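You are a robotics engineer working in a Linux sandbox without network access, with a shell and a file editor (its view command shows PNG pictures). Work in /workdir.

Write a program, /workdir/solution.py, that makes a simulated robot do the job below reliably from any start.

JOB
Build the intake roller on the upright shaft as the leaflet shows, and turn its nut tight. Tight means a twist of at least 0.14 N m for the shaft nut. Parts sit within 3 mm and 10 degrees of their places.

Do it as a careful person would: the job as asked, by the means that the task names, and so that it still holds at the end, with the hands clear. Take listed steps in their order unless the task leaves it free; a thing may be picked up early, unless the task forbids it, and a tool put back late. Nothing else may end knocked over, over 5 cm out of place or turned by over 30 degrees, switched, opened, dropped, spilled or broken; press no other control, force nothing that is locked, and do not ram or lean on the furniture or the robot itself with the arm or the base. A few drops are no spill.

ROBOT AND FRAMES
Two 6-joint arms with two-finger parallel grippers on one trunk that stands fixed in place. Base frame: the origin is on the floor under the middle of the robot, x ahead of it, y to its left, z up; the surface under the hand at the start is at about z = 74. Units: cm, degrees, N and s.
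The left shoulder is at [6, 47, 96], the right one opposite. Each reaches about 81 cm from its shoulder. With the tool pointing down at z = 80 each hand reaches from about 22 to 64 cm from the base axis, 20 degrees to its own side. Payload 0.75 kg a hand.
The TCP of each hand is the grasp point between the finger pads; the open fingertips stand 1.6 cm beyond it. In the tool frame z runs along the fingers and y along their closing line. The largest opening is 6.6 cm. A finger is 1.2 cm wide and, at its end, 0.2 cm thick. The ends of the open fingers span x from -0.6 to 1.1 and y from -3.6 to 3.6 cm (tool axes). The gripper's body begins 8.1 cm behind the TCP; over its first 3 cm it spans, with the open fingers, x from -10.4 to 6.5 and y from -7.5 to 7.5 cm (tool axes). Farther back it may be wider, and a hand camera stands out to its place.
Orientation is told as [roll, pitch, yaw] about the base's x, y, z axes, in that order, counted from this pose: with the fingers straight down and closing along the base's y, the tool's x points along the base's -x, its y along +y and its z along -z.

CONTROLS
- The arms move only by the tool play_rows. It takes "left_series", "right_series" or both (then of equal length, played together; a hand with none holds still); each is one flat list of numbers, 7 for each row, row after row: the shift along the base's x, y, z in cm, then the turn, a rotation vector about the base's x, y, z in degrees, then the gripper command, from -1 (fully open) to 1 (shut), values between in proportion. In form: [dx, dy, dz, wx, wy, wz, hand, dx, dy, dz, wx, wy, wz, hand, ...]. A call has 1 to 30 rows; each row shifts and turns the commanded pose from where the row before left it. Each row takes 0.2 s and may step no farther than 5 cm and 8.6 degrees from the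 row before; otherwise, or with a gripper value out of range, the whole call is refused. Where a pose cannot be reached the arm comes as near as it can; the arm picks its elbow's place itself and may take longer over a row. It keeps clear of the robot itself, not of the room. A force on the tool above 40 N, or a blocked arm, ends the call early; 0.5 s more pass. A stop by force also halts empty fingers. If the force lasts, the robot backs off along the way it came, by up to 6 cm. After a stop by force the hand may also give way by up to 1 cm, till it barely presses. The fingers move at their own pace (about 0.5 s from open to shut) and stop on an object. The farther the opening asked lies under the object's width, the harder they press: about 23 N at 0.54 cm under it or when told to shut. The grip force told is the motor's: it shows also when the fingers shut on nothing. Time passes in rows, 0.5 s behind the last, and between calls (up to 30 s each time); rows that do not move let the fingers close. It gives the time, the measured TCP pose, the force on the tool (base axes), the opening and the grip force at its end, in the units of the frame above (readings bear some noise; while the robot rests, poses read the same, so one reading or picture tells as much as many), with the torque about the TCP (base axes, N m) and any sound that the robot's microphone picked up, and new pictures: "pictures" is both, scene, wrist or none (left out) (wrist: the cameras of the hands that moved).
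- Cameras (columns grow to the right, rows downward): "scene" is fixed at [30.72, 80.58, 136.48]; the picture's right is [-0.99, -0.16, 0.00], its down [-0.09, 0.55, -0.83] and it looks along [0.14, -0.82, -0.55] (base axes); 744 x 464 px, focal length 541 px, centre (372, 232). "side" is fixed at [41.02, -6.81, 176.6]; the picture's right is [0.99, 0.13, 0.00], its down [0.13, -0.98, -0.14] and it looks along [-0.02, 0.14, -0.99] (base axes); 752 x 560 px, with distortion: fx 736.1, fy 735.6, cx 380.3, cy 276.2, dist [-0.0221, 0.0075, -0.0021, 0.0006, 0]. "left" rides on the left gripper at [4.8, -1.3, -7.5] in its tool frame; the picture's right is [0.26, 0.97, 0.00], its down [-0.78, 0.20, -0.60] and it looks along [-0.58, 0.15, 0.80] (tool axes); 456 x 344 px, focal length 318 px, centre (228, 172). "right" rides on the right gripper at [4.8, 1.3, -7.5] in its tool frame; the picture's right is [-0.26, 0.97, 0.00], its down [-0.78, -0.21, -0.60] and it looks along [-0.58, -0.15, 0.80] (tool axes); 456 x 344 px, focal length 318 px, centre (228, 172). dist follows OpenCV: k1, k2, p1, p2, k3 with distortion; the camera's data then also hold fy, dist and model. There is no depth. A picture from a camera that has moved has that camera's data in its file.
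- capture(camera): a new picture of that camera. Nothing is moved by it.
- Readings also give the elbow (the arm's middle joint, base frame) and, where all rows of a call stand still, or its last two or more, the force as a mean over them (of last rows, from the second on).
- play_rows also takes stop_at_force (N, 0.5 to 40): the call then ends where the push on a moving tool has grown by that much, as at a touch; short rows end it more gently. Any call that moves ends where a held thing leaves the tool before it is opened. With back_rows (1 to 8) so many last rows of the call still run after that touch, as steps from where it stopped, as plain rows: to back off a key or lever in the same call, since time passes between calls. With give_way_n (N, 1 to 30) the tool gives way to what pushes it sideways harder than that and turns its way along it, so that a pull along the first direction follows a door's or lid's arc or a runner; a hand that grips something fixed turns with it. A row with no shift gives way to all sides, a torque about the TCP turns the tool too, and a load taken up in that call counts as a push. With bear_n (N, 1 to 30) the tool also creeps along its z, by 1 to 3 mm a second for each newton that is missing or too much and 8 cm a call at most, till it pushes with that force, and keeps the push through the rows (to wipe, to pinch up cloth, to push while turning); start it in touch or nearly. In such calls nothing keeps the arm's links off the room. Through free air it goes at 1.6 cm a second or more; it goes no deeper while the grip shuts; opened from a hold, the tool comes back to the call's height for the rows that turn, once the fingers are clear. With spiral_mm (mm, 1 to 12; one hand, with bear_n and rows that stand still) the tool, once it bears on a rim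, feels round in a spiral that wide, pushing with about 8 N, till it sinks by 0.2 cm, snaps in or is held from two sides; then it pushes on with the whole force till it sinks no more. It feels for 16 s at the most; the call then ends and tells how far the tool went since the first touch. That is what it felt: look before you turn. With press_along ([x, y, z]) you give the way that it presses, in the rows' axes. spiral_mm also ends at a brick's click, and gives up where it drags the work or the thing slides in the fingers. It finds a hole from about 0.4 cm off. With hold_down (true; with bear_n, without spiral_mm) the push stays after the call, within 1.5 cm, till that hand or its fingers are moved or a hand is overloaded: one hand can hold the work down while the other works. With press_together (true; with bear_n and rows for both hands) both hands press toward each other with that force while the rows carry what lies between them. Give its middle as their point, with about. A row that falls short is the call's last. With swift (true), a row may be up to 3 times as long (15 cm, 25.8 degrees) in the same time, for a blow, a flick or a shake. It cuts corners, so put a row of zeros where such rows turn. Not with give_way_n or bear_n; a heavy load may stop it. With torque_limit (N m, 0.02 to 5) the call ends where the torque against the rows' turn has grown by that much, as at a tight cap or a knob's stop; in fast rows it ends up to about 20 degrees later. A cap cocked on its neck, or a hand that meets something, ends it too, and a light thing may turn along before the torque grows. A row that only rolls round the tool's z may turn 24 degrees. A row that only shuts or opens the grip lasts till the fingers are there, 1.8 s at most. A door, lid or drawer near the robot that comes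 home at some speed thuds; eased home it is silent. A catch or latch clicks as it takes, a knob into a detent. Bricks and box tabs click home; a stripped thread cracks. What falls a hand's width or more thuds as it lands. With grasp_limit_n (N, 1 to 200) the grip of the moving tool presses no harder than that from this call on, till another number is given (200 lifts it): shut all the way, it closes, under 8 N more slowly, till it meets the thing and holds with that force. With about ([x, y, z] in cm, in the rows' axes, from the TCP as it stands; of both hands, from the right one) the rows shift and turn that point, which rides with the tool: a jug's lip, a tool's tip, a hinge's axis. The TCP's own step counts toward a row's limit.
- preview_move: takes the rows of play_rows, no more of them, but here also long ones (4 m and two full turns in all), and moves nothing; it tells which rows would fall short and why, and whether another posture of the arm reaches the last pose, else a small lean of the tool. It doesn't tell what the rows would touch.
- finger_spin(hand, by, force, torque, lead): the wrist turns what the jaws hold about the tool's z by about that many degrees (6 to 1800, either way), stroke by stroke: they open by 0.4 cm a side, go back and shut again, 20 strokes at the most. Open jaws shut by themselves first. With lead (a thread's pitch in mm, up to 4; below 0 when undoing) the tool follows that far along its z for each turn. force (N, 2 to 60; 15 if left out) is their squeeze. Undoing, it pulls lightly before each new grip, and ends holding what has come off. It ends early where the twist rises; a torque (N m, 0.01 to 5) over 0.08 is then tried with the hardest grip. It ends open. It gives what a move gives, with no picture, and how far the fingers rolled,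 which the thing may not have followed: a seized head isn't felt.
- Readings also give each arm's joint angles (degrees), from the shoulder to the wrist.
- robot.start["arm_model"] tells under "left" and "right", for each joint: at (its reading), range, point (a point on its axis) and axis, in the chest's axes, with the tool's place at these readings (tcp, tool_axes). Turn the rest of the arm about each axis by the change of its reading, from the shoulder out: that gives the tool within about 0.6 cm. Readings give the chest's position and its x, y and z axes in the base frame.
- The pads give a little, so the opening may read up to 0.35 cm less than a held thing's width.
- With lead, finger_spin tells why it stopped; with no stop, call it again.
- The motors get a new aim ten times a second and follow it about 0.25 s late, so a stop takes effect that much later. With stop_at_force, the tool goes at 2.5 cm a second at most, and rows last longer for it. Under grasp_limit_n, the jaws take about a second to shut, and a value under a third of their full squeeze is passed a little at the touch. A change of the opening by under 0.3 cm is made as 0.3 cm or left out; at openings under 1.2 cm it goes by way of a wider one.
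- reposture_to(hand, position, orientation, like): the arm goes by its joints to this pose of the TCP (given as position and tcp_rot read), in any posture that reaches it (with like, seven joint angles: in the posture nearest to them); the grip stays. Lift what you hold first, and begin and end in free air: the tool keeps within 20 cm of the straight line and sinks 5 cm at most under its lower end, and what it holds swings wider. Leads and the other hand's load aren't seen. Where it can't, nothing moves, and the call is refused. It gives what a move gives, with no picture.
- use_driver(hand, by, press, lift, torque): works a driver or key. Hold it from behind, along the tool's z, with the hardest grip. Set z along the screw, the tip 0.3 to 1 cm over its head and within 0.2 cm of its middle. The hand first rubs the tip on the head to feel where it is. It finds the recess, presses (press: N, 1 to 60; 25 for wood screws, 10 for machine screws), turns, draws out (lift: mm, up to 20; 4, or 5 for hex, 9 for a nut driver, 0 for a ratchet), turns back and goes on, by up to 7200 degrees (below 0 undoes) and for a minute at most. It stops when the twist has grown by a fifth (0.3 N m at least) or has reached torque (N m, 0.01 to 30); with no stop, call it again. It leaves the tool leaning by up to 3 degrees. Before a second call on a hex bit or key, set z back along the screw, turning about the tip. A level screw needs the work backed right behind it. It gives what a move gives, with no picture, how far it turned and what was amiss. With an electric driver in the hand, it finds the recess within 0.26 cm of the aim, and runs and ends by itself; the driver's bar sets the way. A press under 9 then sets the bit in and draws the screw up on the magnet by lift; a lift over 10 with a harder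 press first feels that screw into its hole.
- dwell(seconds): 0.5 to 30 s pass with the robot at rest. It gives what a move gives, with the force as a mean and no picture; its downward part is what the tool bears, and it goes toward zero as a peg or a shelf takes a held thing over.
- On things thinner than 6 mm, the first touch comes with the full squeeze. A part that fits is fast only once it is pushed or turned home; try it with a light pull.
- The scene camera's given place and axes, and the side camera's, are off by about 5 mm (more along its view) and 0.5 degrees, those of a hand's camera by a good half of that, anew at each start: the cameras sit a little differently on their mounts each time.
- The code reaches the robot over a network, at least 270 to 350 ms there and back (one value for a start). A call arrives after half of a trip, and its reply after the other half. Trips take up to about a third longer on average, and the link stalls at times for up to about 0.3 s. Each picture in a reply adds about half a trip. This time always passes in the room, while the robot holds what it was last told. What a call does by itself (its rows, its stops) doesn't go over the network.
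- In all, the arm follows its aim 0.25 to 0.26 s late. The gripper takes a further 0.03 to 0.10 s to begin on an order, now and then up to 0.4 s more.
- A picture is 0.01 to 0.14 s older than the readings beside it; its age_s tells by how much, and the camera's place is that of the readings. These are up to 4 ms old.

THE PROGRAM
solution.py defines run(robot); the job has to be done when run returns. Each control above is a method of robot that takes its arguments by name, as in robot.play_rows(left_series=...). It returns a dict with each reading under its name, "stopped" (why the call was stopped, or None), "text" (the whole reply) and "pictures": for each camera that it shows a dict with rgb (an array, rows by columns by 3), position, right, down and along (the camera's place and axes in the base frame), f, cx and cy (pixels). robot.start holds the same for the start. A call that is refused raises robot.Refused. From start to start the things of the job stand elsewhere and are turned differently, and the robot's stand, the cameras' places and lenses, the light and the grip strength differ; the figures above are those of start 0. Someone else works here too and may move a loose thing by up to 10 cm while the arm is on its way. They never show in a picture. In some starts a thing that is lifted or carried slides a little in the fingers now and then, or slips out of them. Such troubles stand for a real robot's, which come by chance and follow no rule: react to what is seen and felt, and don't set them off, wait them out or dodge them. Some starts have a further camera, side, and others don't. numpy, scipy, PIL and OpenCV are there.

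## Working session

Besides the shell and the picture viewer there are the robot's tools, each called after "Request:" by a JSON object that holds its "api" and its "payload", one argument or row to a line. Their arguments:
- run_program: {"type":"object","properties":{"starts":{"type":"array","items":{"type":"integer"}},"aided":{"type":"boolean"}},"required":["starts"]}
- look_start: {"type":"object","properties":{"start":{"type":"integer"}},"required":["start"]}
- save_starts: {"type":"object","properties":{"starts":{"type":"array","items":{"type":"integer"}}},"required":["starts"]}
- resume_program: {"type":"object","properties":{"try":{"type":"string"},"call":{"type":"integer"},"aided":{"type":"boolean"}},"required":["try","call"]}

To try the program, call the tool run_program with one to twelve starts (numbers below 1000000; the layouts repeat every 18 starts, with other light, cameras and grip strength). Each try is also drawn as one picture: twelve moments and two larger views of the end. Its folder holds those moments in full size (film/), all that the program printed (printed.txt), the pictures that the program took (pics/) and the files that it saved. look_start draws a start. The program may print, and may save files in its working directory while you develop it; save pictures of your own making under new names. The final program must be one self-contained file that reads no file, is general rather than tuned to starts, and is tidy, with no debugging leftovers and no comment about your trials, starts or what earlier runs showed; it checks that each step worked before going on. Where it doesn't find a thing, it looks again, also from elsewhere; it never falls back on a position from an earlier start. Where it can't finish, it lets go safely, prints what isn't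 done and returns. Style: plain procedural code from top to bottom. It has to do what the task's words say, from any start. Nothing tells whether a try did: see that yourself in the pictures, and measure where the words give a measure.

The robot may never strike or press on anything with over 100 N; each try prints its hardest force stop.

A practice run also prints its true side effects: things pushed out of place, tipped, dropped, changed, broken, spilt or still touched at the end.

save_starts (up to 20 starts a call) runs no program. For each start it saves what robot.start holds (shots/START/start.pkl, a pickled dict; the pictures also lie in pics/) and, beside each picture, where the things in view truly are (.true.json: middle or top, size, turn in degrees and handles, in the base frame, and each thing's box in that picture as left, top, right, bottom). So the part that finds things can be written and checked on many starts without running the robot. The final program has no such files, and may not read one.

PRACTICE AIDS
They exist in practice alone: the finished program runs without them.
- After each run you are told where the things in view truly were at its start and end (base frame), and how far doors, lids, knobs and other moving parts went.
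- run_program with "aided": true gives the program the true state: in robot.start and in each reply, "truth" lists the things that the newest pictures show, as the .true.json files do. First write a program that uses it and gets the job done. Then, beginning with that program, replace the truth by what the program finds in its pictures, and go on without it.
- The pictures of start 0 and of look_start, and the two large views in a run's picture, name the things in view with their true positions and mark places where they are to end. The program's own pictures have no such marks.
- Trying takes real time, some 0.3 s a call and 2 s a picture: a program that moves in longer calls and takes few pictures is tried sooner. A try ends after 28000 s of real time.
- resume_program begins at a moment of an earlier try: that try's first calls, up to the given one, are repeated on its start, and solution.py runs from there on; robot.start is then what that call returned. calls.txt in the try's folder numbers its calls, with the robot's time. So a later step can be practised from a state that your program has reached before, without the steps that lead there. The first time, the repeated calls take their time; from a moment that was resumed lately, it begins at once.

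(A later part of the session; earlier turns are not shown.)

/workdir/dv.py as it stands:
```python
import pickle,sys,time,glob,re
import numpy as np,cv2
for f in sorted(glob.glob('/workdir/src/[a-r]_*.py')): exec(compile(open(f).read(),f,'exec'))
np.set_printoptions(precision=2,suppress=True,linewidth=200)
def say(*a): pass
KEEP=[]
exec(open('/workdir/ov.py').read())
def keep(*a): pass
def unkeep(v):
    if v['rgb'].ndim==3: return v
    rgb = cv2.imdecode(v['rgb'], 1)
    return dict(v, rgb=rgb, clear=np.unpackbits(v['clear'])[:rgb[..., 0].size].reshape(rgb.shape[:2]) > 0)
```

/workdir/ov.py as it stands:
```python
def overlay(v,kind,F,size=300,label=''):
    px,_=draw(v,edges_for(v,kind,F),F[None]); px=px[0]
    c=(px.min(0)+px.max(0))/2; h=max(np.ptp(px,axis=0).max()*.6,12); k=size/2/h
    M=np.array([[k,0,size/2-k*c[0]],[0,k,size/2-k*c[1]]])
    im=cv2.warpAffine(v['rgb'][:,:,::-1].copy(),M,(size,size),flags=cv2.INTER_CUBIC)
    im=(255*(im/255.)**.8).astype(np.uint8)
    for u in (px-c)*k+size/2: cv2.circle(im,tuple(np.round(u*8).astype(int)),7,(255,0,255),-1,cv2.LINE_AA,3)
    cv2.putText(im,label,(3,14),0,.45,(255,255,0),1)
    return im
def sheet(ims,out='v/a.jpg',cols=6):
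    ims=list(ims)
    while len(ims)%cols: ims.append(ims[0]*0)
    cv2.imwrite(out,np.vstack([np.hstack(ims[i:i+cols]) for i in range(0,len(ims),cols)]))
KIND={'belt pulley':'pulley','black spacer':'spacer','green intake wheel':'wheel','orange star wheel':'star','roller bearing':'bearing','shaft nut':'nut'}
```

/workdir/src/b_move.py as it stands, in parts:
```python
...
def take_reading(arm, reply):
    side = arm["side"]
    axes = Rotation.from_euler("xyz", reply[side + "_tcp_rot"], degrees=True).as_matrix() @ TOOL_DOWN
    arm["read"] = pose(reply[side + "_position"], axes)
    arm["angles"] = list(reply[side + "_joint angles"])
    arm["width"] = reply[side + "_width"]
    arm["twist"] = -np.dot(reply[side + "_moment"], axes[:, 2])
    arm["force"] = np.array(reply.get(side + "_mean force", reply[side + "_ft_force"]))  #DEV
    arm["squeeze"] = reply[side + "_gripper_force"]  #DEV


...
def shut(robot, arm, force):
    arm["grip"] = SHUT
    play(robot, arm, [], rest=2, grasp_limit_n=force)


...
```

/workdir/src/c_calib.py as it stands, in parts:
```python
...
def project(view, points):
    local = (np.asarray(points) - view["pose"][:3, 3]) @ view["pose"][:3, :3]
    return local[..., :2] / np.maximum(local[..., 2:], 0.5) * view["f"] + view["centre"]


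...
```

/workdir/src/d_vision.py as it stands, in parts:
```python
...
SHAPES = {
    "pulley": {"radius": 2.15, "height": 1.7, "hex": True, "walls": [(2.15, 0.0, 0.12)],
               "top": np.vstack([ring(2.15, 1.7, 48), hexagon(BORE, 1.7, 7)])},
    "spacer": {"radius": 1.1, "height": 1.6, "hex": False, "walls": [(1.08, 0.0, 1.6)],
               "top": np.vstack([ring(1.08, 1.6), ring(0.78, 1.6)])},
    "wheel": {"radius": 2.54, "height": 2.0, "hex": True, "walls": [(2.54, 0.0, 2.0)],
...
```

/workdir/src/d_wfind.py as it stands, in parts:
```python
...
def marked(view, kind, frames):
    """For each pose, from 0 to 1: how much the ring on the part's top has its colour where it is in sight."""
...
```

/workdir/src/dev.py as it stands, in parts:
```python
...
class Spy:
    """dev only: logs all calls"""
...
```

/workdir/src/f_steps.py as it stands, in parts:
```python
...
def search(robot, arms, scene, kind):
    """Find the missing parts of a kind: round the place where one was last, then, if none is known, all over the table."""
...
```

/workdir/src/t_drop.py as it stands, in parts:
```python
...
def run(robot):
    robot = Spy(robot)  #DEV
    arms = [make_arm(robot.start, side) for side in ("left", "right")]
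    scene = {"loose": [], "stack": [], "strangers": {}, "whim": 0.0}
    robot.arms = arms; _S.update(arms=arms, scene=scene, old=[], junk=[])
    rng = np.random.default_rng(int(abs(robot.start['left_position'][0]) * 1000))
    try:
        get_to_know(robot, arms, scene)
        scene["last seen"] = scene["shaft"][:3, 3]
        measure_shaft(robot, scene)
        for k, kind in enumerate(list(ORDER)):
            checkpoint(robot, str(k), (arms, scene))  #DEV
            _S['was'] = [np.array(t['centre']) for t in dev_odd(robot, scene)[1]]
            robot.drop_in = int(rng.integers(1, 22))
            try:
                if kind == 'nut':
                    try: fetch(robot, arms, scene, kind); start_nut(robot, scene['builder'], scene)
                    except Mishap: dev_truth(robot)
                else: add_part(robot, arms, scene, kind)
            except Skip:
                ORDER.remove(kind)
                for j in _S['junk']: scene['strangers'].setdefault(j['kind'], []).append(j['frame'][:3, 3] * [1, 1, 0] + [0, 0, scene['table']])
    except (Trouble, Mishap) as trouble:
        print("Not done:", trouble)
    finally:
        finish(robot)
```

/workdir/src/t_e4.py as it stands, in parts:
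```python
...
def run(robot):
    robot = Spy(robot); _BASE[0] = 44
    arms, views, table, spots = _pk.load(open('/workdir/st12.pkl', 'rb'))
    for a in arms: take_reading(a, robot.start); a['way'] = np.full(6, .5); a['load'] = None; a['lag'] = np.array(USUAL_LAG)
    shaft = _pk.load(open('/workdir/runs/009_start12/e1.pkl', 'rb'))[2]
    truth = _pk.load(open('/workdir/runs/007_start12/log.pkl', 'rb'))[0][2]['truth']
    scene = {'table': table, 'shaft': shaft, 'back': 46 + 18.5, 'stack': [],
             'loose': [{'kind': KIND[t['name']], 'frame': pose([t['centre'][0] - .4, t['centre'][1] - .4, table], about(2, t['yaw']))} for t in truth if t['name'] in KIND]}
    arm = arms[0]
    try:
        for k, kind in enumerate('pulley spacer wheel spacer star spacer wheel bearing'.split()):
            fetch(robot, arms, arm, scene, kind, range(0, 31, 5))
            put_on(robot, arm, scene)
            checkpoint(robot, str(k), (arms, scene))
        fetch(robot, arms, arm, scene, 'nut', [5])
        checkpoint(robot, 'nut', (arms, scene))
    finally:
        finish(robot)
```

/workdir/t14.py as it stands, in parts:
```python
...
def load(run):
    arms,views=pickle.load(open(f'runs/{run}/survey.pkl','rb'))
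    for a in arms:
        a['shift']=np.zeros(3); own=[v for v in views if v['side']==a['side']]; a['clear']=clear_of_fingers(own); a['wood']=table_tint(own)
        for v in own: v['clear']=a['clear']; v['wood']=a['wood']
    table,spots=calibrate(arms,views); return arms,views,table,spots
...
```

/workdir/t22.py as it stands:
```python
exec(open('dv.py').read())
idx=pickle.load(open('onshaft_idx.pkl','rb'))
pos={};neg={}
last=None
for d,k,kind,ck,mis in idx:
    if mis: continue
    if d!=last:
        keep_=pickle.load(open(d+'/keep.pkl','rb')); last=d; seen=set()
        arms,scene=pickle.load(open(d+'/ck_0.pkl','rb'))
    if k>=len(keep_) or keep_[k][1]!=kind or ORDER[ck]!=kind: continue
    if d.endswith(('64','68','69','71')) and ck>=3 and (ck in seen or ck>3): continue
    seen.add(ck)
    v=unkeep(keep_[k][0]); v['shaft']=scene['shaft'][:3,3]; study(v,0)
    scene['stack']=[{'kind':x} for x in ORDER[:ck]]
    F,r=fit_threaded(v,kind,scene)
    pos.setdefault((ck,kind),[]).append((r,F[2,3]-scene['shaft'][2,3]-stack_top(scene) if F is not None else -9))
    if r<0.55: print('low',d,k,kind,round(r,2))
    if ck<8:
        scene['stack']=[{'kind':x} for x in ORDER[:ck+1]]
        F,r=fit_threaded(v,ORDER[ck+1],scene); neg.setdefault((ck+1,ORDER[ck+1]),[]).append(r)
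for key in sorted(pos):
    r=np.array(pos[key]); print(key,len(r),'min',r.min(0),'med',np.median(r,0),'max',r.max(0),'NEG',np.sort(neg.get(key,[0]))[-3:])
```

Request:
{"api": "run_program", "payload": {
  "starts": [56,57,59,61,63,64,65,67,68,69,70,71],
  "aided": true
}}

```text
start 56: the program ran to its end; ended at 863 s after 547 calls; force stops 0; side effects: none; picture: runs/027_start56/film.png
truly, at the start (base frame, cm): belt pulley middle [32.9, 22.0, 74.8], turned 62.0 degrees; black spacer middle [27.4, -1.7, 74.8], turned 111.0 degrees; green intake wheel middle [43.6, 19.4, 75.0], turned -54.0 degrees; black spacer middle [26.0, -8.8, 74.8], turned -37.0 degrees; orange star wheel middle [46.4, -23.3, 74.7], turned -92.0 degrees; black spacer middle [35.9, -14.2, 74.8], turned -15.0 degrees; green intake wheel middle [43.8, 6.9, 75.0], turned -8.0 degrees; roller bearing middle [23.1, -27.1, 74.4], turned 164.0 degrees; shaft nut middle [37.4, 8.2, 74.7], turned -102.0 degrees; roller shaft middle [36.0, -2.0, 83.0], turned -90.0 degrees; output carrier middle [29.5, 36.0, 75.8], turned -50.0 degrees; worn wheel middle [33.0, -42.0, 75.7], turned -90.0 degrees; cover nut middle [22.0, 40.0, 74.8], turned -90.0 degrees; roller leaflet middle [67.3, 4.6, 87.3], turned -85.0 degrees; gearbox cover middle [41.0, 39.5, 74.4], turned -95.0 degrees; output bearing middle [30.0, 44.5, 74.5], turned -90.0 degrees
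truly, at the end (base frame, cm): belt pulley middle [36.0, -2.0, 78.4], turned 90.0 degrees; black spacer middle [36.0, -2.0, 81.7], turned 98.0 degrees; green intake wheel middle [36.0, -2.0, 86.4], turned -30.0 degrees; black spacer middle [36.0, -2.0, 84.7], turned -34.0 degrees; orange star wheel middle [36.0, -2.0, 83.2], turned -90.0 degrees; black spacer middle [36.0, -2.0, 80.1], turned -15.0 degrees; green intake wheel middle [37.7, 10.4, 75.9], turned 17.0 degrees; roller bearing middle [36.0, -2.0, 87.9], turned 30.0 degrees; shaft nut middle [37.4, 8.2, 74.7], turned -102.0 degrees; roller shaft middle [36.0, -2.0, 83.0], turned -90.0 degrees; output carrier middle [29.5, 36.0, 75.8], turned -50.0 degrees; roller leaflet middle [67.3, 4.6, 87.3], turned -85.0 degrees; gearbox cover middle [41.0, 39.5, 74.4], turned -95.0 degrees; worn wheel middle [33.0, -42.0, 75.7], turned -90.0 degrees; axle nut middle [37.0, -57.0, 82.4], turned -90.0 degrees; cover nut middle [22.0, 40.0, 74.8], turned -90.0 degrees

start 57: the program ran to its end; ended at 299 s after 177 calls; force stops 0; side effects: none; picture: runs/027_start57/film.png
truly, at the start (base frame, cm): belt pulley middle [31.8, 1.4, 74.8], turned -68.0 degrees; black spacer middle [30.4, 27.0, 74.8], turned -17.0 degrees; green intake wheel middle [49.2, 1.3, 75.0], turned -33.0 degrees; black spacer middle [57.3, 17.0, 74.8], turned 122.0 degrees; orange star wheel middle [55.7, -7.6, 74.7], turned 89.0 degrees; black spacer middle [38.3, 42.2, 74.8], turned 140.0 degrees; green intake wheel middle [45.3, 28.1, 75.0], turned 14.0 degrees; roller bearing middle [37.8, -8.3, 74.4], turned -152.0 degrees; shaft nut middle [42.6, -13.9, 74.7], turned -143.0 degrees; roller shaft middle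 [46.0, 13.0, 83.0], turned -90.0 degrees; worn wheel middle [43.0, -27.0, 75.7], turned -90.0 degrees; axle nut middle [47.0, -42.0, 82.4], turned -90.0 degrees; new wheel middle [47.0, -42.0, 78.9], turned -90.0 degrees; red fork leg middle [47.0, -44.2, 81.2], turned -89.0 degrees; output carrier middle [39.5, 51.0, 75.8], turned -50.0 degrees
truly, at the end (base frame, cm): belt pulley middle [46.0, 13.0, 78.4], turned 150.0 degrees; black spacer middle [30.4, 27.0, 74.8], turned -17.0 degrees; green intake wheel middle [49.2, 0.9, 75.0], turned -33.0 degrees; black spacer middle [57.3, 17.0, 74.8], turned 122.0 degrees; orange star wheel middle [55.7, -7.6, 74.7], turned 89.0 degrees; black spacer middle [40.6, 41.3, 74.8], turned 2.0 degrees; roller bearing middle [37.8, -8.3, 74.4], turned -152.0 degrees; shaft nut middle [42.6, -13.9, 74.7], turned -143.0 degrees; roller shaft middle [46.0, 13.0, 83.0], turned -90.0 degrees; axle nut middle [47.0, -42.0, 82.4], turned -90.0 degrees; red fork leg middle [47.0, -44.2, 81.2], turned -89.0 degrees; roller leaflet middle [78.2, 14.8, 87.3], turned -84.0 degrees; new wheel middle [47.0, -42.0, 78.9], turned -90.0 degrees; worn wheel middle [43.0, -27.0, 75.7], turned -90.0 degrees; output carrier middle [39.5, 51.0, 75.8], turned -50.0 degrees; gearbox cover middle [51.0, 54.5, 74.4], turned -95.0 degrees
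Not done: blocked

start 59: the program ran to its end; ended at 832 s after 483 calls; force stops 0; side effects: none; picture: runs/027_start59/film.png
truly, at the start (base frame, cm): belt pulley middle [34.7, -15.0, 74.8], turned 34.0 degrees; black spacer middle [62.0, 24.1, 74.8], turned 152.0 degrees; green intake wheel middle [37.1, 5.5, 75.0], turned 51.0 degrees; black spacer middle [54.6, 25.9, 74.8], turned 93.0 degrees; orange star wheel middle [45.3, -16.9, 74.7], turned -166.0 degrees; black spacer middle [41.8, 17.3, 74.8], turned -156.0 degrees; green intake wheel middle [42.1, 24.7, 75.0], turned 78.0 degrees; roller bearing middle [45.5, 11.1, 74.4], turned -130.0 degrees; shaft nut middle [59.4, -12.2, 74.7], turned 159.0 degrees; roller shaft middle [51.0, 3.0, 83.0], turned -90.0 degrees; worn wheel middle [48.0, -37.0, 75.7], turned -90.0 degrees
truly, at the end (base frame, cm): belt pulley middle [96.8, -22.4, 76.2], turned -148.0 degrees; black spacer middle [51.0, 3.0, 82.0], turned 74.0 degrees; green intake wheel middle [51.0, 3.0, 80.2], turned 152.0 degrees; black spacer middle [51.0, 3.0, 78.4], turned 100.0 degrees; orange star wheel middle [51.0, 3.0, 83.5], turned 150.0 degrees; black spacer middle [46.5, -24.0, 75.1], turned -82.0 degrees; green intake wheel middle [51.0, 3.0, 85.2], turned -150.0 degrees; roller bearing middle [51.0, 3.0, 86.6], turned -90.0 degrees; shaft nut middle [37.4, 7.8, 74.7], turned -159.0 degrees; roller shaft middle [51.0, 3.0, 83.0], turned -90.0 degrees; cover nut middle [37.0, 45.0, 74.8], turned -90.0 degrees; cover nut middle [37.5, 52.0, 74.8], turned -90.0 degrees; output carrier middle [44.5, 41.0, 75.8], turned -50.0 degrees; output bearing middle [45.0, 49.5, 74.5], turned -90.0 degrees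; planet gear middle [38.0, 58.5, 74.5], turned -90.0 degrees; roller leaflet middle [81.3, 7.4, 87.3], turned -72.0 degrees

start 61: the program ran to its end; ended at 627 s after 371 calls; force stops 0; side effects: none; picture: runs/027_start61/film.png
truly, at the start (base frame, cm): belt pulley middle [35.1, -12.4, 74.8], turned 164.0 degrees; black spacer middle [30.3, 18.4, 74.8], turned -104.0 degrees; green intake wheel middle [51.4, 17.9, 75.0], turned -147.0 degrees; black spacer middle [43.5, 2.8, 74.8], turned -49.0 degrees; orange star wheel middle [47.2, -14.8, 74.7], turned -149.0 degrees; black spacer middle [44.6, -2.0, 74.8], turned 138.0 degrees; green intake wheel middle [42.8, 10.6, 75.0], turned 83.0 degrees; roller bearing middle [27.0, 0.8, 74.4], turned -54.0 degrees; shaft nut middle [28.4, -10.2, 74.7], turned -175.0 degrees; roller shaft middle [36.0, -2.0, 83.0], turned -90.0 degrees; output carrier middle [29.5, 36.0, 75.8], turned -50.0 degrees; worn wheel middle [33.0, -42.0, 75.7], turned -90.0 degrees; cover nut middle [22.0, 40.0, 74.8], turned -90.0 degrees
truly, at the end (base frame, cm): belt pulley middle [36.0, -2.0, 78.4], turned -150.0 degrees; black spacer middle [30.3, 18.4, 74.8], turned -104.0 degrees; green intake wheel middle [46.2, 14.9, 75.0], turned -155.0 degrees; black spacer middle [36.0, -2.0, 83.7], turned -17.0 degrees; orange star wheel middle [44.3, -2.7, 74.7], turned -135.0 degrees; black spacer middle [36.0, -2.0, 80.1], turned -172.0 degrees; green intake wheel middle [36.0, -2.0, 81.9], turned -30.0 degrees; roller bearing middle [27.0, 0.8, 74.4], turned -54.0 degrees; shaft nut middle [28.4, -10.2, 74.7], turned -175.0 degrees; cover nut middle [22.0, 40.0, 74.8], turned -90.0 degrees; cover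 nut middle [22.5, 47.0, 74.8], turned -90.0 degrees; worn wheel middle [33.0, -42.0, 75.7], turned -90.0 degrees; axle nut middle [37.0, -57.0, 82.4], turned -90.0 degrees; red fork leg middle [37.0, -59.2, 81.2], turned -89.0 degrees; steering motor middle [37.0, 56.0, 79.6], turned -90.0 degrees; gearbox cover middle [41.0, 39.5, 74.4], turned -95.0 degrees
Not done: the star cannot be reached

start 63: the program ran to its end; ended at 989 s after 595 calls; force stops 0; side effects: none; picture: runs/027_start63/film.png
truly, at the start (base frame, cm): belt pulley middle [27.3, -26.5, 74.8], turned 104.0 degrees; black spacer middle [53.8, -7.1, 74.8], turned -169.0 degrees; green intake wheel middle [51.7, -32.4, 75.0], turned -66.0 degrees; black spacer middle [45.3, -36.6, 74.8], turned -68.0 degrees; orange star wheel middle [59.7, -19.6, 74.7], turned -163.0 degrees; black spacer middle [35.9, -26.0, 74.8], turned 31.0 degrees; green intake wheel middle [53.5, 5.4, 75.0], turned 151.0 degrees; roller bearing middle [44.3, -12.7, 74.4], turned -48.0 degrees; shaft nut middle [33.7, -9.1, 74.7], turned 171.0 degrees; output carrier middle [39.5, 16.0, 75.8], turned -50.0 degrees; roller shaft middle [46.0, -22.0, 83.0], turned -90.0 degrees; cover nut middle [32.0, 20.0, 74.8], turned -90.0 degrees; cover nut middle [32.5, 27.0, 74.8], turned -90.0 degrees; output bearing middle [40.0, 24.5, 74.5], turned -90.0 degrees; gearbox cover middle [51.0, 19.5, 74.4], turned -95.0 degrees; planet gear middle [33.0, 33.5, 74.5], turned -90.0 degrees
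truly, at the end (base frame, cm): belt pulley middle [46.0, -22.0, 78.4], turned 90.0 degrees; black spacer middle [46.0, -22.0, 86.6], turned -152.0 degrees; green intake wheel middle [46.0, -22.0, 81.9], turned -30.0 degrees; black spacer middle [46.1, -22.0, 80.1], turned -168.0 degrees; orange star wheel middle [46.0, -22.0, 85.2], turned -150.0 degrees; black spacer middle [46.0, -22.0, 83.7], turned -12.0 degrees; green intake wheel middle [46.0, -22.0, 88.4], turned 150.0 degrees; roller bearing middle [46.0, -22.0, 89.9], turned -90.0 degrees; shaft nut middle [31.7, -12.0, 74.7], turned 119.0 degrees; roller shaft middle [46.0, -22.0, 83.0], turned -90.0 degrees; output carrier middle [39.5, 16.0, 75.8], turned -50.0 degrees; cover nut middle [32.0, 20.0, 74.8], turned -90.0 degrees; planet gear middle [33.0, 33.5, 74.5], turned -90.0 degrees; cover nut middle [32.5, 27.0, 74.8], turned -90.0 degrees; steering motor middle [47.0, 36.0, 79.6], turned -90.0 degrees; output bearing middle [40.0, 24.5, 74.5], turned -90.0 degrees

start 64: the program ran to its end; ended at 452 s after 283 calls; force stops 0; side effects: none; picture: runs/027_start64/film.png
truly, at the start (base frame, cm): belt pulley middle [41.6, -11.0, 74.8], turned -82.0 degrees; black spacer middle [28.8, -4.2, 74.8], turned 167.0 degrees; green intake wheel middle [40.4, 26.2, 75.0], turned -81.0 degrees; black spacer middle [19.0, 10.8, 74.8], turned 156.0 degrees; orange star wheel middle [41.5, 13.2, 74.7], turned -100.0 degrees; black spacer middle [27.4, 5.3, 74.8], turned 116.0 degrees; green intake wheel middle [48.4, 1.0, 75.0], turned 8.0 degrees; roller bearing middle [30.4, -16.2, 74.4], turned -177.0 degrees; shaft nut middle [47.3, -10.6, 74.7], turned 21.0 degrees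; roller shaft middle [36.0, 3.0, 83.0], turned -90.0 degrees; output carrier middle [29.5, 41.0, 75.8], turned -50.0 degrees; worn wheel middle [33.0, -37.0, 75.7], turned -90.0 degrees; roller leaflet middle [66.9, 6.9, 87.3], turned -98.0 degrees; cover nut middle [22.0, 45.0, 74.8], turned -90.0 degrees; gearbox cover middle [41.0, 44.5, 74.4], turned -95.0 degrees
truly, at the end (base frame, cm): belt pulley middle [36.0, 3.0, 78.4], turned -90.0 degrees; black spacer middle [36.0, 3.0, 80.1], turned -152.0 degrees; green intake wheel middle [41.5, 16.7, 75.0], turned -81.0 degrees; black spacer middle [19.0, 10.8, 74.8], turned 156.0 degrees; orange star wheel middle [35.9, 3.0, 90.5], turned -90.0 degrees; black spacer middle [28.6, 2.3, 75.1], turned -165.0 degrees; green intake wheel middle [48.4, 1.0, 75.0], turned 8.0 degrees; roller bearing middle [30.4, -16.2, 74.4], turned -177.0 degrees; shaft nut middle [47.3, -10.6, 74.7], turned 21.0 degrees; roller shaft middle [36.0, 3.0, 83.0], turned -90.0 degrees; worn wheel middle [33.0, -37.0, 75.7], turned -90.0 degrees; red fork leg middle [37.0, -54.2, 81.2], turned -89.0 degrees; new wheel middle [37.0, -52.0, 78.9], turned -90.0 degrees; roller leaflet middle [66.9, 6.9, 87.3], turned -98.0 degrees; output carrier middle [29.5, 41.0, 75.8], turned -50.0 degrees
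Not done: blocked

start 65: the program ran to its end; ended at 1036 s after 633 calls; force stops 0; side effects: none; picture: runs/027_start65/film.png
truly, at the start (base frame, cm): belt pulley middle [30.1, -27.9, 74.8], turned -12.0 degrees; black spacer middle [30.8, 6.2, 74.8], turned 37.0 degrees; green intake wheel middle [57.6, 13.3, 75.0], turned 64.0 degrees; black spacer middle [55.7, -4.8, 74.8], turned 101.0 degrees; orange star wheel middle [49.0, -18.1, 74.7], turned -38.0 degrees; black spacer middle [57.0, -14.8, 74.8], turned -39.0 degrees; green intake wheel middle [37.4, 18.9, 75.0], turned -103.0 degrees; roller bearing middle [36.8, -16.3, 74.4], turned -142.0 degrees; shaft nut middle [57.6, -26.2, 74.7], turned 90.0 degrees; roller shaft middle [46.0, -7.0, 83.0], turned -90.0 degrees; output carrier middle [39.5, 31.0, 75.8], turned -50.0 degrees; cover nut middle [32.0, 35.0, 74.8], turned -90.0 degrees
truly, at the end (base frame, cm): belt pulley middle [46.0, -7.0, 78.4], turned 30.0 degrees; black spacer middle [45.9, -7.0, 83.7], turned 144.0 degrees; green intake wheel middle [46.0, -7.0, 88.5], turned 30.0 degrees; black spacer middle [46.0, -7.0, 86.7], turned 109.0 degrees; orange star wheel middle [46.0, -7.0, 85.2], turned -30.0 degrees; black spacer middle [46.0, -7.0, 80.1], turned 7.0 degrees; green intake wheel middle [46.0, -7.0, 81.9], turned -150.0 degrees; roller bearing middle [41.8, -11.4, 74.9], turned -101.0 degrees; shaft nut middle [56.6, -21.0, 75.3], turned 131.0 degrees; roller shaft middle [46.0, -7.0, 83.0], turned -90.0 degrees; roller leaflet middle [77.0, -12.6, 87.3], turned -94.0 degrees; worn wheel middle [43.0, -47.0, 75.7], turned -90.0 degrees; cover nut middle [32.0, 35.0, 74.8], turned -90.0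 degrees; cover nut middle [32.5, 42.0, 74.8], turned -90.0 degrees; planet gear middle [33.0, 48.5, 74.5], turned -90.0 degrees; output bearing middle [40.0, 39.5, 74.5], turned -90.0 degrees

start 67: the program ran to its end; ended at 933 s after 563 calls; force stops 0; side effects: none; picture: runs/027_start67/film.png
truly, at the start (base frame, cm): belt pulley middle [36.4, 7.0, 74.8], turned -112.0 degrees; black spacer middle [29.7, -0.4, 74.8], turned 25.0 degrees; green intake wheel middle [48.4, 14.8, 75.0], turned 4.0 degrees; black spacer middle [37.8, 22.3, 74.8], turned -87.0 degrees; orange star wheel middle [38.9, -23.6, 74.7], turned -41.0 degrees; black spacer middle [46.4, 26.7, 74.8], turned 15.0 degrees; green intake wheel middle [27.5, 18.5, 75.0], turned -3.0 degrees; roller bearing middle [41.5, -10.8, 74.4], turned 4.0 degrees; shaft nut middle [50.9, -1.9, 74.7], turned 29.0 degrees; roller shaft middle [41.0, -2.0, 83.0], turned -90.0 degrees; output carrier middle [34.5, 36.0, 75.8], turned -50.0 degrees; roller leaflet middle [66.2, -2.8, 87.3], turned -83.0 degrees; cover nut middle [27.0, 40.0, 74.8], turned -90.0 degrees; worn wheel middle [38.0, -42.0, 75.7], turned -90.0 degrees; gearbox cover middle [46.0, 39.5, 74.4], turned -95.0 degrees; output bearing middle [35.0, 44.5, 74.5], turned -90.0 degrees
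truly, at the end (base frame, cm): belt pulley middle [41.0, -2.0, 78.4], turned -150.0 degrees; black spacer middle [41.0, -2.0, 80.1], turned -26.0 degrees; green intake wheel middle [41.0, -2.0, 88.4], turned -31.0 degrees; black spacer middle [41.0, -2.0, 86.6], turned -96.0 degrees; orange star wheel middle [41.0, -2.0, 85.2], turned -91.0 degrees; black spacer middle [41.0, -2.0, 83.7], turned -15.0 degrees; green intake wheel middle [41.0, -2.0, 81.9], turned -30.0 degrees; roller bearing middle [41.0, -2.0, 89.9], turned 30.0 degrees; shaft nut middle [44.2, -12.6, 74.7], turned 35.0 degrees; roller shaft middle [41.0, -2.0, 83.0], turned -90.0 degrees; roller leaflet middle [66.2, -2.8, 87.3], turned -83.0 degrees; worn wheel middle [38.0, -42.0, 75.7], turned -90.0 degrees; cover nut middle [27.0, 40.0, 74.8], turned -90.0 degrees; cover nut middle [27.5, 47.0, 74.8], turned -90.0 degrees; output carrier middle [34.5, 36.0, 75.8], turned -50.0 degrees; output bearing middle [35.0, 44.5, 74.5], turned -90.0 degrees

start 68: the program ran to its end; ended at 825 s after 476 calls; force stops 0; side effects: ir wheel2 is still touched; picture: runs/027_start68/film.png
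truly, at the start (base frame, cm): belt pulley middle [51.4, -9.8, 74.8], turned 111.0 degrees; black spacer middle [51.2, 22.1, 74.8], turned -12.0 degrees; green intake wheel middle [47.5, 36.3, 75.0], turned -146.0 degrees; black spacer middle [55.2, 14.2, 74.8], turned -49.0 degrees; orange star wheel middle [48.5, 1.0, 74.7], turned 132.0 degrees; black spacer middle [37.2, 8.3, 74.8], turned 114.0 degrees; green intake wheel middle [30.3, 13.5, 75.0], turned -155.0 degrees; roller bearing middle [39.3, -13.1, 74.4], turned -102.0 degrees; shaft nut middle [40.4, -4.2, 74.7], turned 47.0 degrees; roller shaft middle [46.0, 8.0, 83.0], turned -90.0 degrees; worn wheel middle [43.0, -32.0, 75.7], turned -90.0 degrees; output carrier middle [39.5, 46.0, 75.8], turned -50.0 degrees
truly, at the end (base frame, cm): belt pulley middle [46.0, 8.0, 78.4], turned 150.0 degrees; black spacer middle [35.1, 41.3, 75.1], turned -74.0 degrees; green intake wheel middle [46.0, 8.0, 81.9], turned -150.0 degrees; black spacer middle [55.9, 17.8, 75.1], turned -115.0 degrees; orange star wheel middle [43.1, -2.6, 75.4], turned 83.0 degrees; black spacer middle [46.0, 8.0, 80.1], turned 105.0 degrees; green intake wheel middle [19.9, -10.0, 76.2], turned 30.0 degrees; roller bearing middle [46.0, 8.0, 83.3], turned -90.0 degrees; shaft nut middle [40.1, -4.5, 74.7], turned 46.0 degrees; roller shaft middle [46.0, 8.0, 83.0], turned -90.0 degrees; worn wheel middle [43.0, -32.0, 75.7], turned -90.0 degrees; cover nut middle [32.0, 50.0, 74.8], turned -90.0 degrees; output carrier middle [39.5, 46.0, 75.8], turned -50.0 degrees; cover nut middle [32.5, 57.0, 74.8], turned -90.0 degrees; output bearing middle [40.0, 54.5, 74.5], turned -90.0 degrees; planet gear middle [33.0, 63.5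, 74.5], turned -90.0 degrees

start 69: the program ran to its end; ended at 697 s after 409 calls; force stops 0; side effects: none; picture: runs/027_start69/film.png
truly, at the start (base frame, cm): belt pulley middle [36.8, 16.0, 74.8], turned 173.0 degrees; black spacer middle [35.7, 26.0, 74.8], turned -133.0 degrees; green intake wheel middle [41.3, 31.7, 75.0], turned 89.0 degrees; black spacer middle [47.2, 11.1, 74.8], turned 12.0 degrees; orange star wheel middle [33.8, 3.6, 74.7], turned 175.0 degrees; black spacer middle [28.3, -5.4, 74.8], turned -6.0 degrees; green intake wheel middle [45.1, -8.1, 75.0], turned 171.0 degrees; roller bearing middle [61.0, 6.1, 74.4], turned 126.0 degrees; shaft nut middle [46.7, 16.3, 74.7], turned 85.0 degrees; roller shaft middle [46.0, 3.0, 83.0], turned -90.0 degrees; output carrier middle [39.5, 41.0, 75.8], turned -50.0 degrees
truly, at the end (base frame, cm): belt pulley middle [38.5, 11.5, 76.2], turned 126.0 degrees; black spacer middle [46.1, 3.0, 78.4], turned 44.0 degrees; green intake wheel middle [47.1, 13.4, 76.5], turned 134.0 degrees; black spacer middle [47.5, 10.4, 74.8], turned 17.0 degrees; orange star wheel middle [46.0, 3.0, 79.9], turned -150.0 degrees; black spacer middle [12.9, -16.1, 5.7], turned 6.0 degrees; green intake wheel middle [45.1, -8.1, 75.0], turned 171.0 degrees; roller bearing middle [61.0, 6.1, 74.4], turned 126.0 degrees; shaft nut middle [46.7, 16.3, 74.7], turned 85.0 degrees; roller shaft middle [46.0, 3.0, 83.0], turned -90.0 degrees; output carrier middle [39.5, 41.0, 75.8], turned -50.0 degrees; roller leaflet middle [79.3, -2.2, 87.3], turned -90.0 degrees; gearbox cover middle [51.0, 44.5, 74.4], turned -95.0 degrees; axle nut middle [47.0, -52.0, 82.4], turned -90.0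 degrees; worn wheel middle [43.0, -37.0, 75.7], turned -90.0 degrees; red fork leg middle [47.0, -54.2, 81.2], turned -89.0 degrees
Not done: the spacer could not be put in its place

start 70: the program ran to its end; ended at 853 s after 521 calls; force stops 0; side effects: none; picture: runs/027_start70/film.png
truly, at the start (base frame, cm): belt pulley middle [34.7, -9.2, 74.8], turned 83.0 degrees; black spacer middle [45.2, 20.0, 74.8], turned -106.0 degrees; green intake wheel middle [45.7, 9.0, 75.0], turned 176.0 degrees; black spacer middle [47.0, -17.9, 74.8], turned 173.0 degrees; orange star wheel middle [55.1, 5.4, 74.7], turned -96.0 degrees; black spacer middle [52.6, -32.5, 74.8], turned -44.0 degrees; green intake wheel middle [33.5, 9.0, 75.0], turned -48.0 degrees; roller bearing middle [65.2, -19.4, 74.4], turned -105.0 degrees; shaft nut middle [42.4, -2.7, 74.7], turned 26.0 degrees; roller shaft middle [51.0, -7.0, 83.0], turned -90.0 degrees; output carrier middle [44.5, 31.0, 75.8], turned -50.0 degrees; cover nut middle [37.0, 35.0, 74.8], turned -90.0 degrees; cover nut middle [37.5, 42.0, 74.8], turned -90.0 degrees; output bearing middle [45.0, 39.5, 74.5], turned -90.0 degrees; gearbox cover middle [56.0, 34.5, 74.4], turned -95.0 degrees
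truly, at the end (base frame, cm): belt pulley middle [51.0, -7.0, 78.4], turned 30.0 degrees; black spacer middle [51.0, -7.0, 86.7], turned -131.0 degrees; green intake wheel middle [47.4, -1.4, 75.4], turned 163.0 degrees; black spacer middle [51.1, -7.0, 80.1], turned -136.0 degrees; orange star wheel middle [51.0, -7.0, 85.2], turned -150.0 degrees; black spacer middle [51.0, -7.0, 83.7], turned -78.0 degrees; green intake wheel middle [51.0, -7.0, 81.9], turned -90.0 degrees; roller bearing middle [51.0, -7.0, 87.9], turned -90.0 degrees; shaft nut middle [37.8, -8.3, 74.7], turned 18.0 degrees; roller shaft middle [51.0, -7.0, 83.0], turned -90.0 degrees; cover nut middle [37.0, 35.0, 74.8], turned -90.0 degrees; cover nut middle [37.5, 42.0, 74.8], turned -90.0 degrees; planet gear middle [38.0, 48.5, 74.5], turned -90.0 degrees; output bearing middle [45.0, 39.5, 74.5], turned -90.0 degrees; output carrier middle [44.5, 31.0, 75.8], turned -50.0 degrees; worn wheel middle [48.0, -47.0, 75.7], turned -90.0 degrees

start 71: the program ran to its end; ended at 351 s after 216 calls; force stops 0; side effects: none; picture: runs/027_start71/film.png
truly, at the start (base frame, cm): belt pulley middle [29.8, -25.6, 74.8], turned 132.0 degrees; black spacer middle [59.2, -2.4, 74.8], turned -145.0 degrees; green intake wheel middle [58.9, 8.2, 75.0], turned -38.0 degrees; black spacer middle [49.1, -15.2, 74.8], turned -24.0 degrees; orange star wheel middle [61.8, -18.0, 74.7], turned 114.0 degrees; black spacer middle [38.5, 13.2, 74.8], turned 158.0 degrees; green intake wheel middle [29.1, -3.9, 75.0], turned -128.0 degrees; roller bearing middle [46.9, 5.0, 74.4], turned -42.0 degrees; shaft nut middle [43.7, -31.6, 74.7], turned -78.0 degrees; roller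 shaft middle [46.0, -7.0, 83.0], turned -90.0 degrees; output carrier middle [39.5, 31.0, 75.8], turned -50.0 degrees; cover nut middle [32.0, 35.0, 74.8], turned -90.0 degrees
truly, at the end (base frame, cm): belt pulley middle [46.0, -7.0, 78.4], turned 30.0 degrees; black spacer middle [59.2, -2.4, 74.8], turned -145.0 degrees; green intake wheel middle [58.9, 8.2, 75.0], turned -38.0 degrees; black spacer middle [46.0, -7.0, 80.1], turned -41.0 degrees; orange star wheel middle [61.8, -18.0, 74.7], turned 114.0 degrees; black spacer middle [38.5, 13.2, 74.8], turned 158.0 degrees; green intake wheel middle [46.0, -7.1, 90.8], turned -151.0 degrees; roller bearing middle [46.9, 5.0, 74.4], turned -42.0 degrees; shaft nut middle [43.7, -31.6, 74.7], turned -78.0 degrees; roller shaft middle [46.0, -7.0, 83.0], turned -90.0 degrees; cover nut middle [32.0, 35.0, 74.8], turned -90.0 degrees; cover nut middle [32.5, 42.0, 74.8], turned -90.0 degrees; planet gear middle [33.0, 48.5, 74.5], turned -90.0 degrees; output bearing middle [40.0, 39.5, 74.5], turned -90.0 degrees; output carrier middle [39.5, 31.0, 75.8], turned -50.0 degrees; steering motor middle [47.0, 51.0, 79.6], turned -90.0 degrees
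Not done: blocked
```

```bash
cd /workdir; python3 - <<'E'
import glob,re
for d in sorted(glob.glob('runs/027_*')):
    print(d[-2:],end=': ')
    inj=None
    for l in open(d+'/dbg.txt'):
        if l.startswith('INJECT'):
            m=re.match(r'INJECT (\w+) \[(.*?)\] (\d+)',l); inj=(m[1],m[3],round(float(m[2].split()[2])))
        elif l.startswith('MISHAP') and 'stopped' not in l: print('\n      !',l[7:60].strip(),end=' ')
        elif l.startswith('LANDED') and inj:
            mv=eval(l[l.index('['):l.index(' shaft [')]); k=inj[0]
            mv=[(c,t) for n,c,t in mv if k in n]
            print(f"{k[:2]}/{inj[1]}", 'ok' if 'fine' in l else 'ODD%s'%mv,end='; '); inj=None
    print()
E
```

```text
56: pu/1 ok; sp/1 ok; wh/9 ODD[([37.7, 10.4, 75.9], 156)]; sp/0 ok; st/3 ok; sp/0 ok; 
      ! the spacer is not where it was @365 21:07 wh/0 ok; be/6 ok; 
57: pu/12 ok; sp/6 ODD[([40.6, 41.3, 74.8], 180)]; 
59: pu/2 ok; sp/12 ok; wh/13 ok; sp/0 ok; st/0 ok; sp/12 ODD[([46.5, -24.0, 75.1], 90)]; wh/3 ok; be/2 ok; nu/15 ok; 
61: pu/2 ok; sp/5 ok; wh/3 ok; 
      ! the wheel is not where it was @236 21:02 sp/7 ok; st/10 ok; 
63: pu/12 ok; sp/4 ok; wh/6 ok; sp/4 ok; st/0 ok; sp/0 ok; wh/1 ok; be/4 ok; nu/3 ODD[([31.7, -12.0, 74.7], 180)]; 
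64: pu/3 ok; sp/3 ok; wh/10 ODD[([41.1, 17.4, 75.8], 21)]; sp/5 ODD[([28.6, 2.3, 75.1], 90)]; st/0 ODD[([35.9, 3.0, 90.5], 12)]; 
65: pu/9 ok; sp/6 ok; wh/0 ok; sp/1 ok; st/4 ok; sp/1 ok; wh/14 ok; be/13 ODD[([41.8, -11.4, 74.9], 17)]; nu/9 ODD[([56.6, -21.0, 75.3], 90)]; 
67: pu/0 ok; 
      ! the spacer is not where it was @127 20:58 sp/1 ok; wh/9 ok; sp/14 ok; st/0 ok; sp/14 ok; wh/9 ok; be/2 ok; nu/0 ok; 
68: pu/0 ok; sp/8 ODD[([55.9, 17.8, 75.1], 90)]; wh/9 ODD[([19.8, -9.9, 76.2], 78)]; sp/12 ODD[([35.1, 41.3, 75.1], 90)]; st/15 ODD[([42.7, -2.4, 75.5], 18)]; 
      ! the spacer is not where it was @284 21:05 sp/1 ok; wh/10 ok; be/2 ok; 
69: pu/10 ODD[([38.5, 11.5, 76.2], 90)]; sp/13 ODD[([12.9, -16.1, 5.7], 90)]; wh/15 ODD[([47.1, 13.4, 76.5], 4)]; sp/10 ok; st/5 ok; 
      ! the spacer is not where it was @277 21:04 
      ! the spacer is not where it was @289 21:04 
      ! the spacer is not where it was @301 21:05 
      ! the spacer is not where it was @313 21:05 
      ! the spacer is not where it was @325 21:06 
      ! the spacer is not where it was @337 21:06 
      ! the spacer is not where it was @349 21:07 
      ! the spacer is not where it was @361 21:07 
      ! the spacer is not where it was @370 21:08 
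      ! the spacer is not where it was @383 21:08 
      ! the spacer is not where it was @395 21:09 
      ! the spacer is not where it was @407 21:09 
70: pu/0 ok; sp/2 ok; wh/1 ok; sp/3 ok; st/0 ok; sp/13 ok; wh/10 ODD[([47.5, -1.3, 75.4], 9)]; be/1 ok; nu/11 ODD[([37.8, -8.3, 74.7], 180)]; 
71: pu/15 ok; sp/0 ok; wh/0 ODD[([46.0, -7.1, 90.8], 11)]; 
```

```bash
cd /workdir && cat > t23.py <<'E'
exec(open('dv.py').read())
rows=[]
for d in sorted(glob.glob('runs/%s_*'%sys.argv[1])):
    log=pickle.load(open(d+'/log.pkl','rb')); inj=None
    for l in open(d+'/dbg.txt'):
        if l.startswith('INJECT'):
            m=re.match(r'INJECT (\w+) .*@(\d+)',l); n=int(m[2])+1; kw=log[n][1]; side=[k for k in kw if k.endswith('_series')][0][:-7]
            R=lambda r: Rotation.from_euler('xyz',r[side+'_tcp_rot'],degrees=True).as_matrix()
            j=max(i for i in range(n) if 'grasp_limit_n' in log[i][1])
            tilt=np.degrees(np.arccos((R(log[n][2])@R(log[j][2]).T)[2,2]))
            inj=(m[1],log[n][2][side+'_position'][2]-log[j][2][side+'_position'][2],tilt,np.array(log[n][2][side+'_position']))
        elif l.startswith('LANDED') and inj:
            mv=eval(l[l.index('['):l.index(' shaft [')]); mv=[(c,t) for n,c,t in mv if inj[0] in n]
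            sh=np.array(re.search(r'shaft \[(.*?)\]',l)[1].split(),float)
            dist=min([np.hypot(*(np.array(c)-inj[3])[:2]) for c,t in mv] or [99])
            rows.append((inj[1],inj[0][:2],inj[2],np.hypot(*(inj[3][:2]-sh)),dist,[t for c,t in mv][:1],'fine' in l)); inj=None
for r in sorted(rows):
    if r[0]>7: print('h%.0f %s t%.0f s%.0f d%.0f %s%s'%(*r[:6],'' if r[6] else '!'),end=' | ')
print(); print('low',sum(r[0]<=7 for r in rows),sum(r[0]<=7 and not r[6] for r in rows))
E
python3 t23.py 027
```

```text
h9 sp t2 s13 d0 [0] | h9 st t1 s15 d2 [0] | h9 pu t1 s11 d1 [0] | h10 st t26 s10 d1 [18]! | h10 pu t1 s16 d2 [0] | h10 sp t1 s11 d0 [0] | h10 be t2 s14 d3 [0] | h10 sp t1 s17 d3 [0] | h11 wh t1 s10 d5 [0] | h13 wh t1 s17 d4 [0] | h15 be t1 s10 d5 [0] | h17 sp t1 s26 d1 [0] | h17 sp t2 s13 d1 [0] | h17 pu t1 s12 d2 [0] | h17 st t1 s24 d0 [0] | h18 sp t3 s0 d1 [0] | h18 sp t1 s0 d0 [0] | h18 st t2 s0 d0 [12]! | h19 wh t1 s0 d0 [11]! | h19 sp t4 s1 d1 [0] | h19 be t0 s0 d6 [17]! | h19 pu t2 s2 d15 [180] | h19 be t0 s1 d1 [0] | h19 pu t1 s0 d17 [0] | h19 sp t1 s0 d35 [90]! | h20 st t0 s0 d0 [0] | h20 st t0 s1 d1 [0] | h20 sp t0 s0 d38 [90]! | h20 wh t3 s5 d5 [4]! | h20 be t1 s14 d2 [0] | h20 nu t1 s13 d1 [0] | h20 st t1 s3 d6 [0] | h20 st t0 s11 d1 [0] | h20 sp t1 s10 d0 [0] | h20 sp t1 s14 d3 [180] | h21 sp t1 s6 d9 [90]! | h21 wh t2 s5 d28 [78]! | h21 nu t2 s15 d2 [90]! | h22 sp t7 s7 d5 [0] | h22 pu t3 s7 d2 [0] | h22 wh t1 s11 d5 [21]! | h22 sp t5 s15 d5 [180] | h22 wh t12 s9 d0 [0] | h22 wh t2 s16 d5 [0] | h22 sp t1 s22 d7 [180] | h22 nu t2 s6 d10 [180]! | h22 pu t6 s9 d2 [90]! | h22 wh t2 s12 d5 [0] | h22 sp t1 s30 d1 [180]! | h22 wh t0 s0 d13 [156]! | h22 wh t0 s2 d5 [9]! | h22 sp t7 s4 d31 [90]! | h23 wh t1 s10 d99 [] | h23 be t3 s27 d1 [0] | h23 sp t3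 s10 d3 [0] | h23 sp t1 s10 d2 [0] | h23 wh t0 s9 d4 [0] | h23 sp t1 s8 d3 [90]! | h23 st t0 s12 d1 [0] | h23 pu t3 s18 d22 [0] | 
low 21 1
```

```bash
cd /workdir
python3 - <<'E'
exec(open('dv.py').read())
ims=[]
for f in sorted(glob.glob('runs/027_*/odd_*.pkl')):
    t,kind,views,scene=pickle.load(open(f,'rb'))
    for v in views[-3:][:2]:
        c=project(v,np.array(t['centre'])+np.r_[scene['shaft'][:3,3]-np.r_[np.round(scene['shaft'][:2,3]),74]]); d=np.linalg.norm(v['pose'][:3,3]-t['centre']); h=(SHAPES[kind]['radius']+1.3)*318/d; k=95/h
        im=cv2.warpAffine(v['rgb'][:,:,::-1].copy(),np.array([[k,0,95-k*c[0]],[0,k,95-k*c[1]]]),(190,190),flags=cv2.INTER_CUBIC)
        cv2.putText(im,f[14:16]+f[-6:-4]+' %d'%t['tilt'],(3,14),0,.45,(255,255,0),1); ims.append(im)
sheet(ims,cols=8)
E
```

```text
(no output)
```

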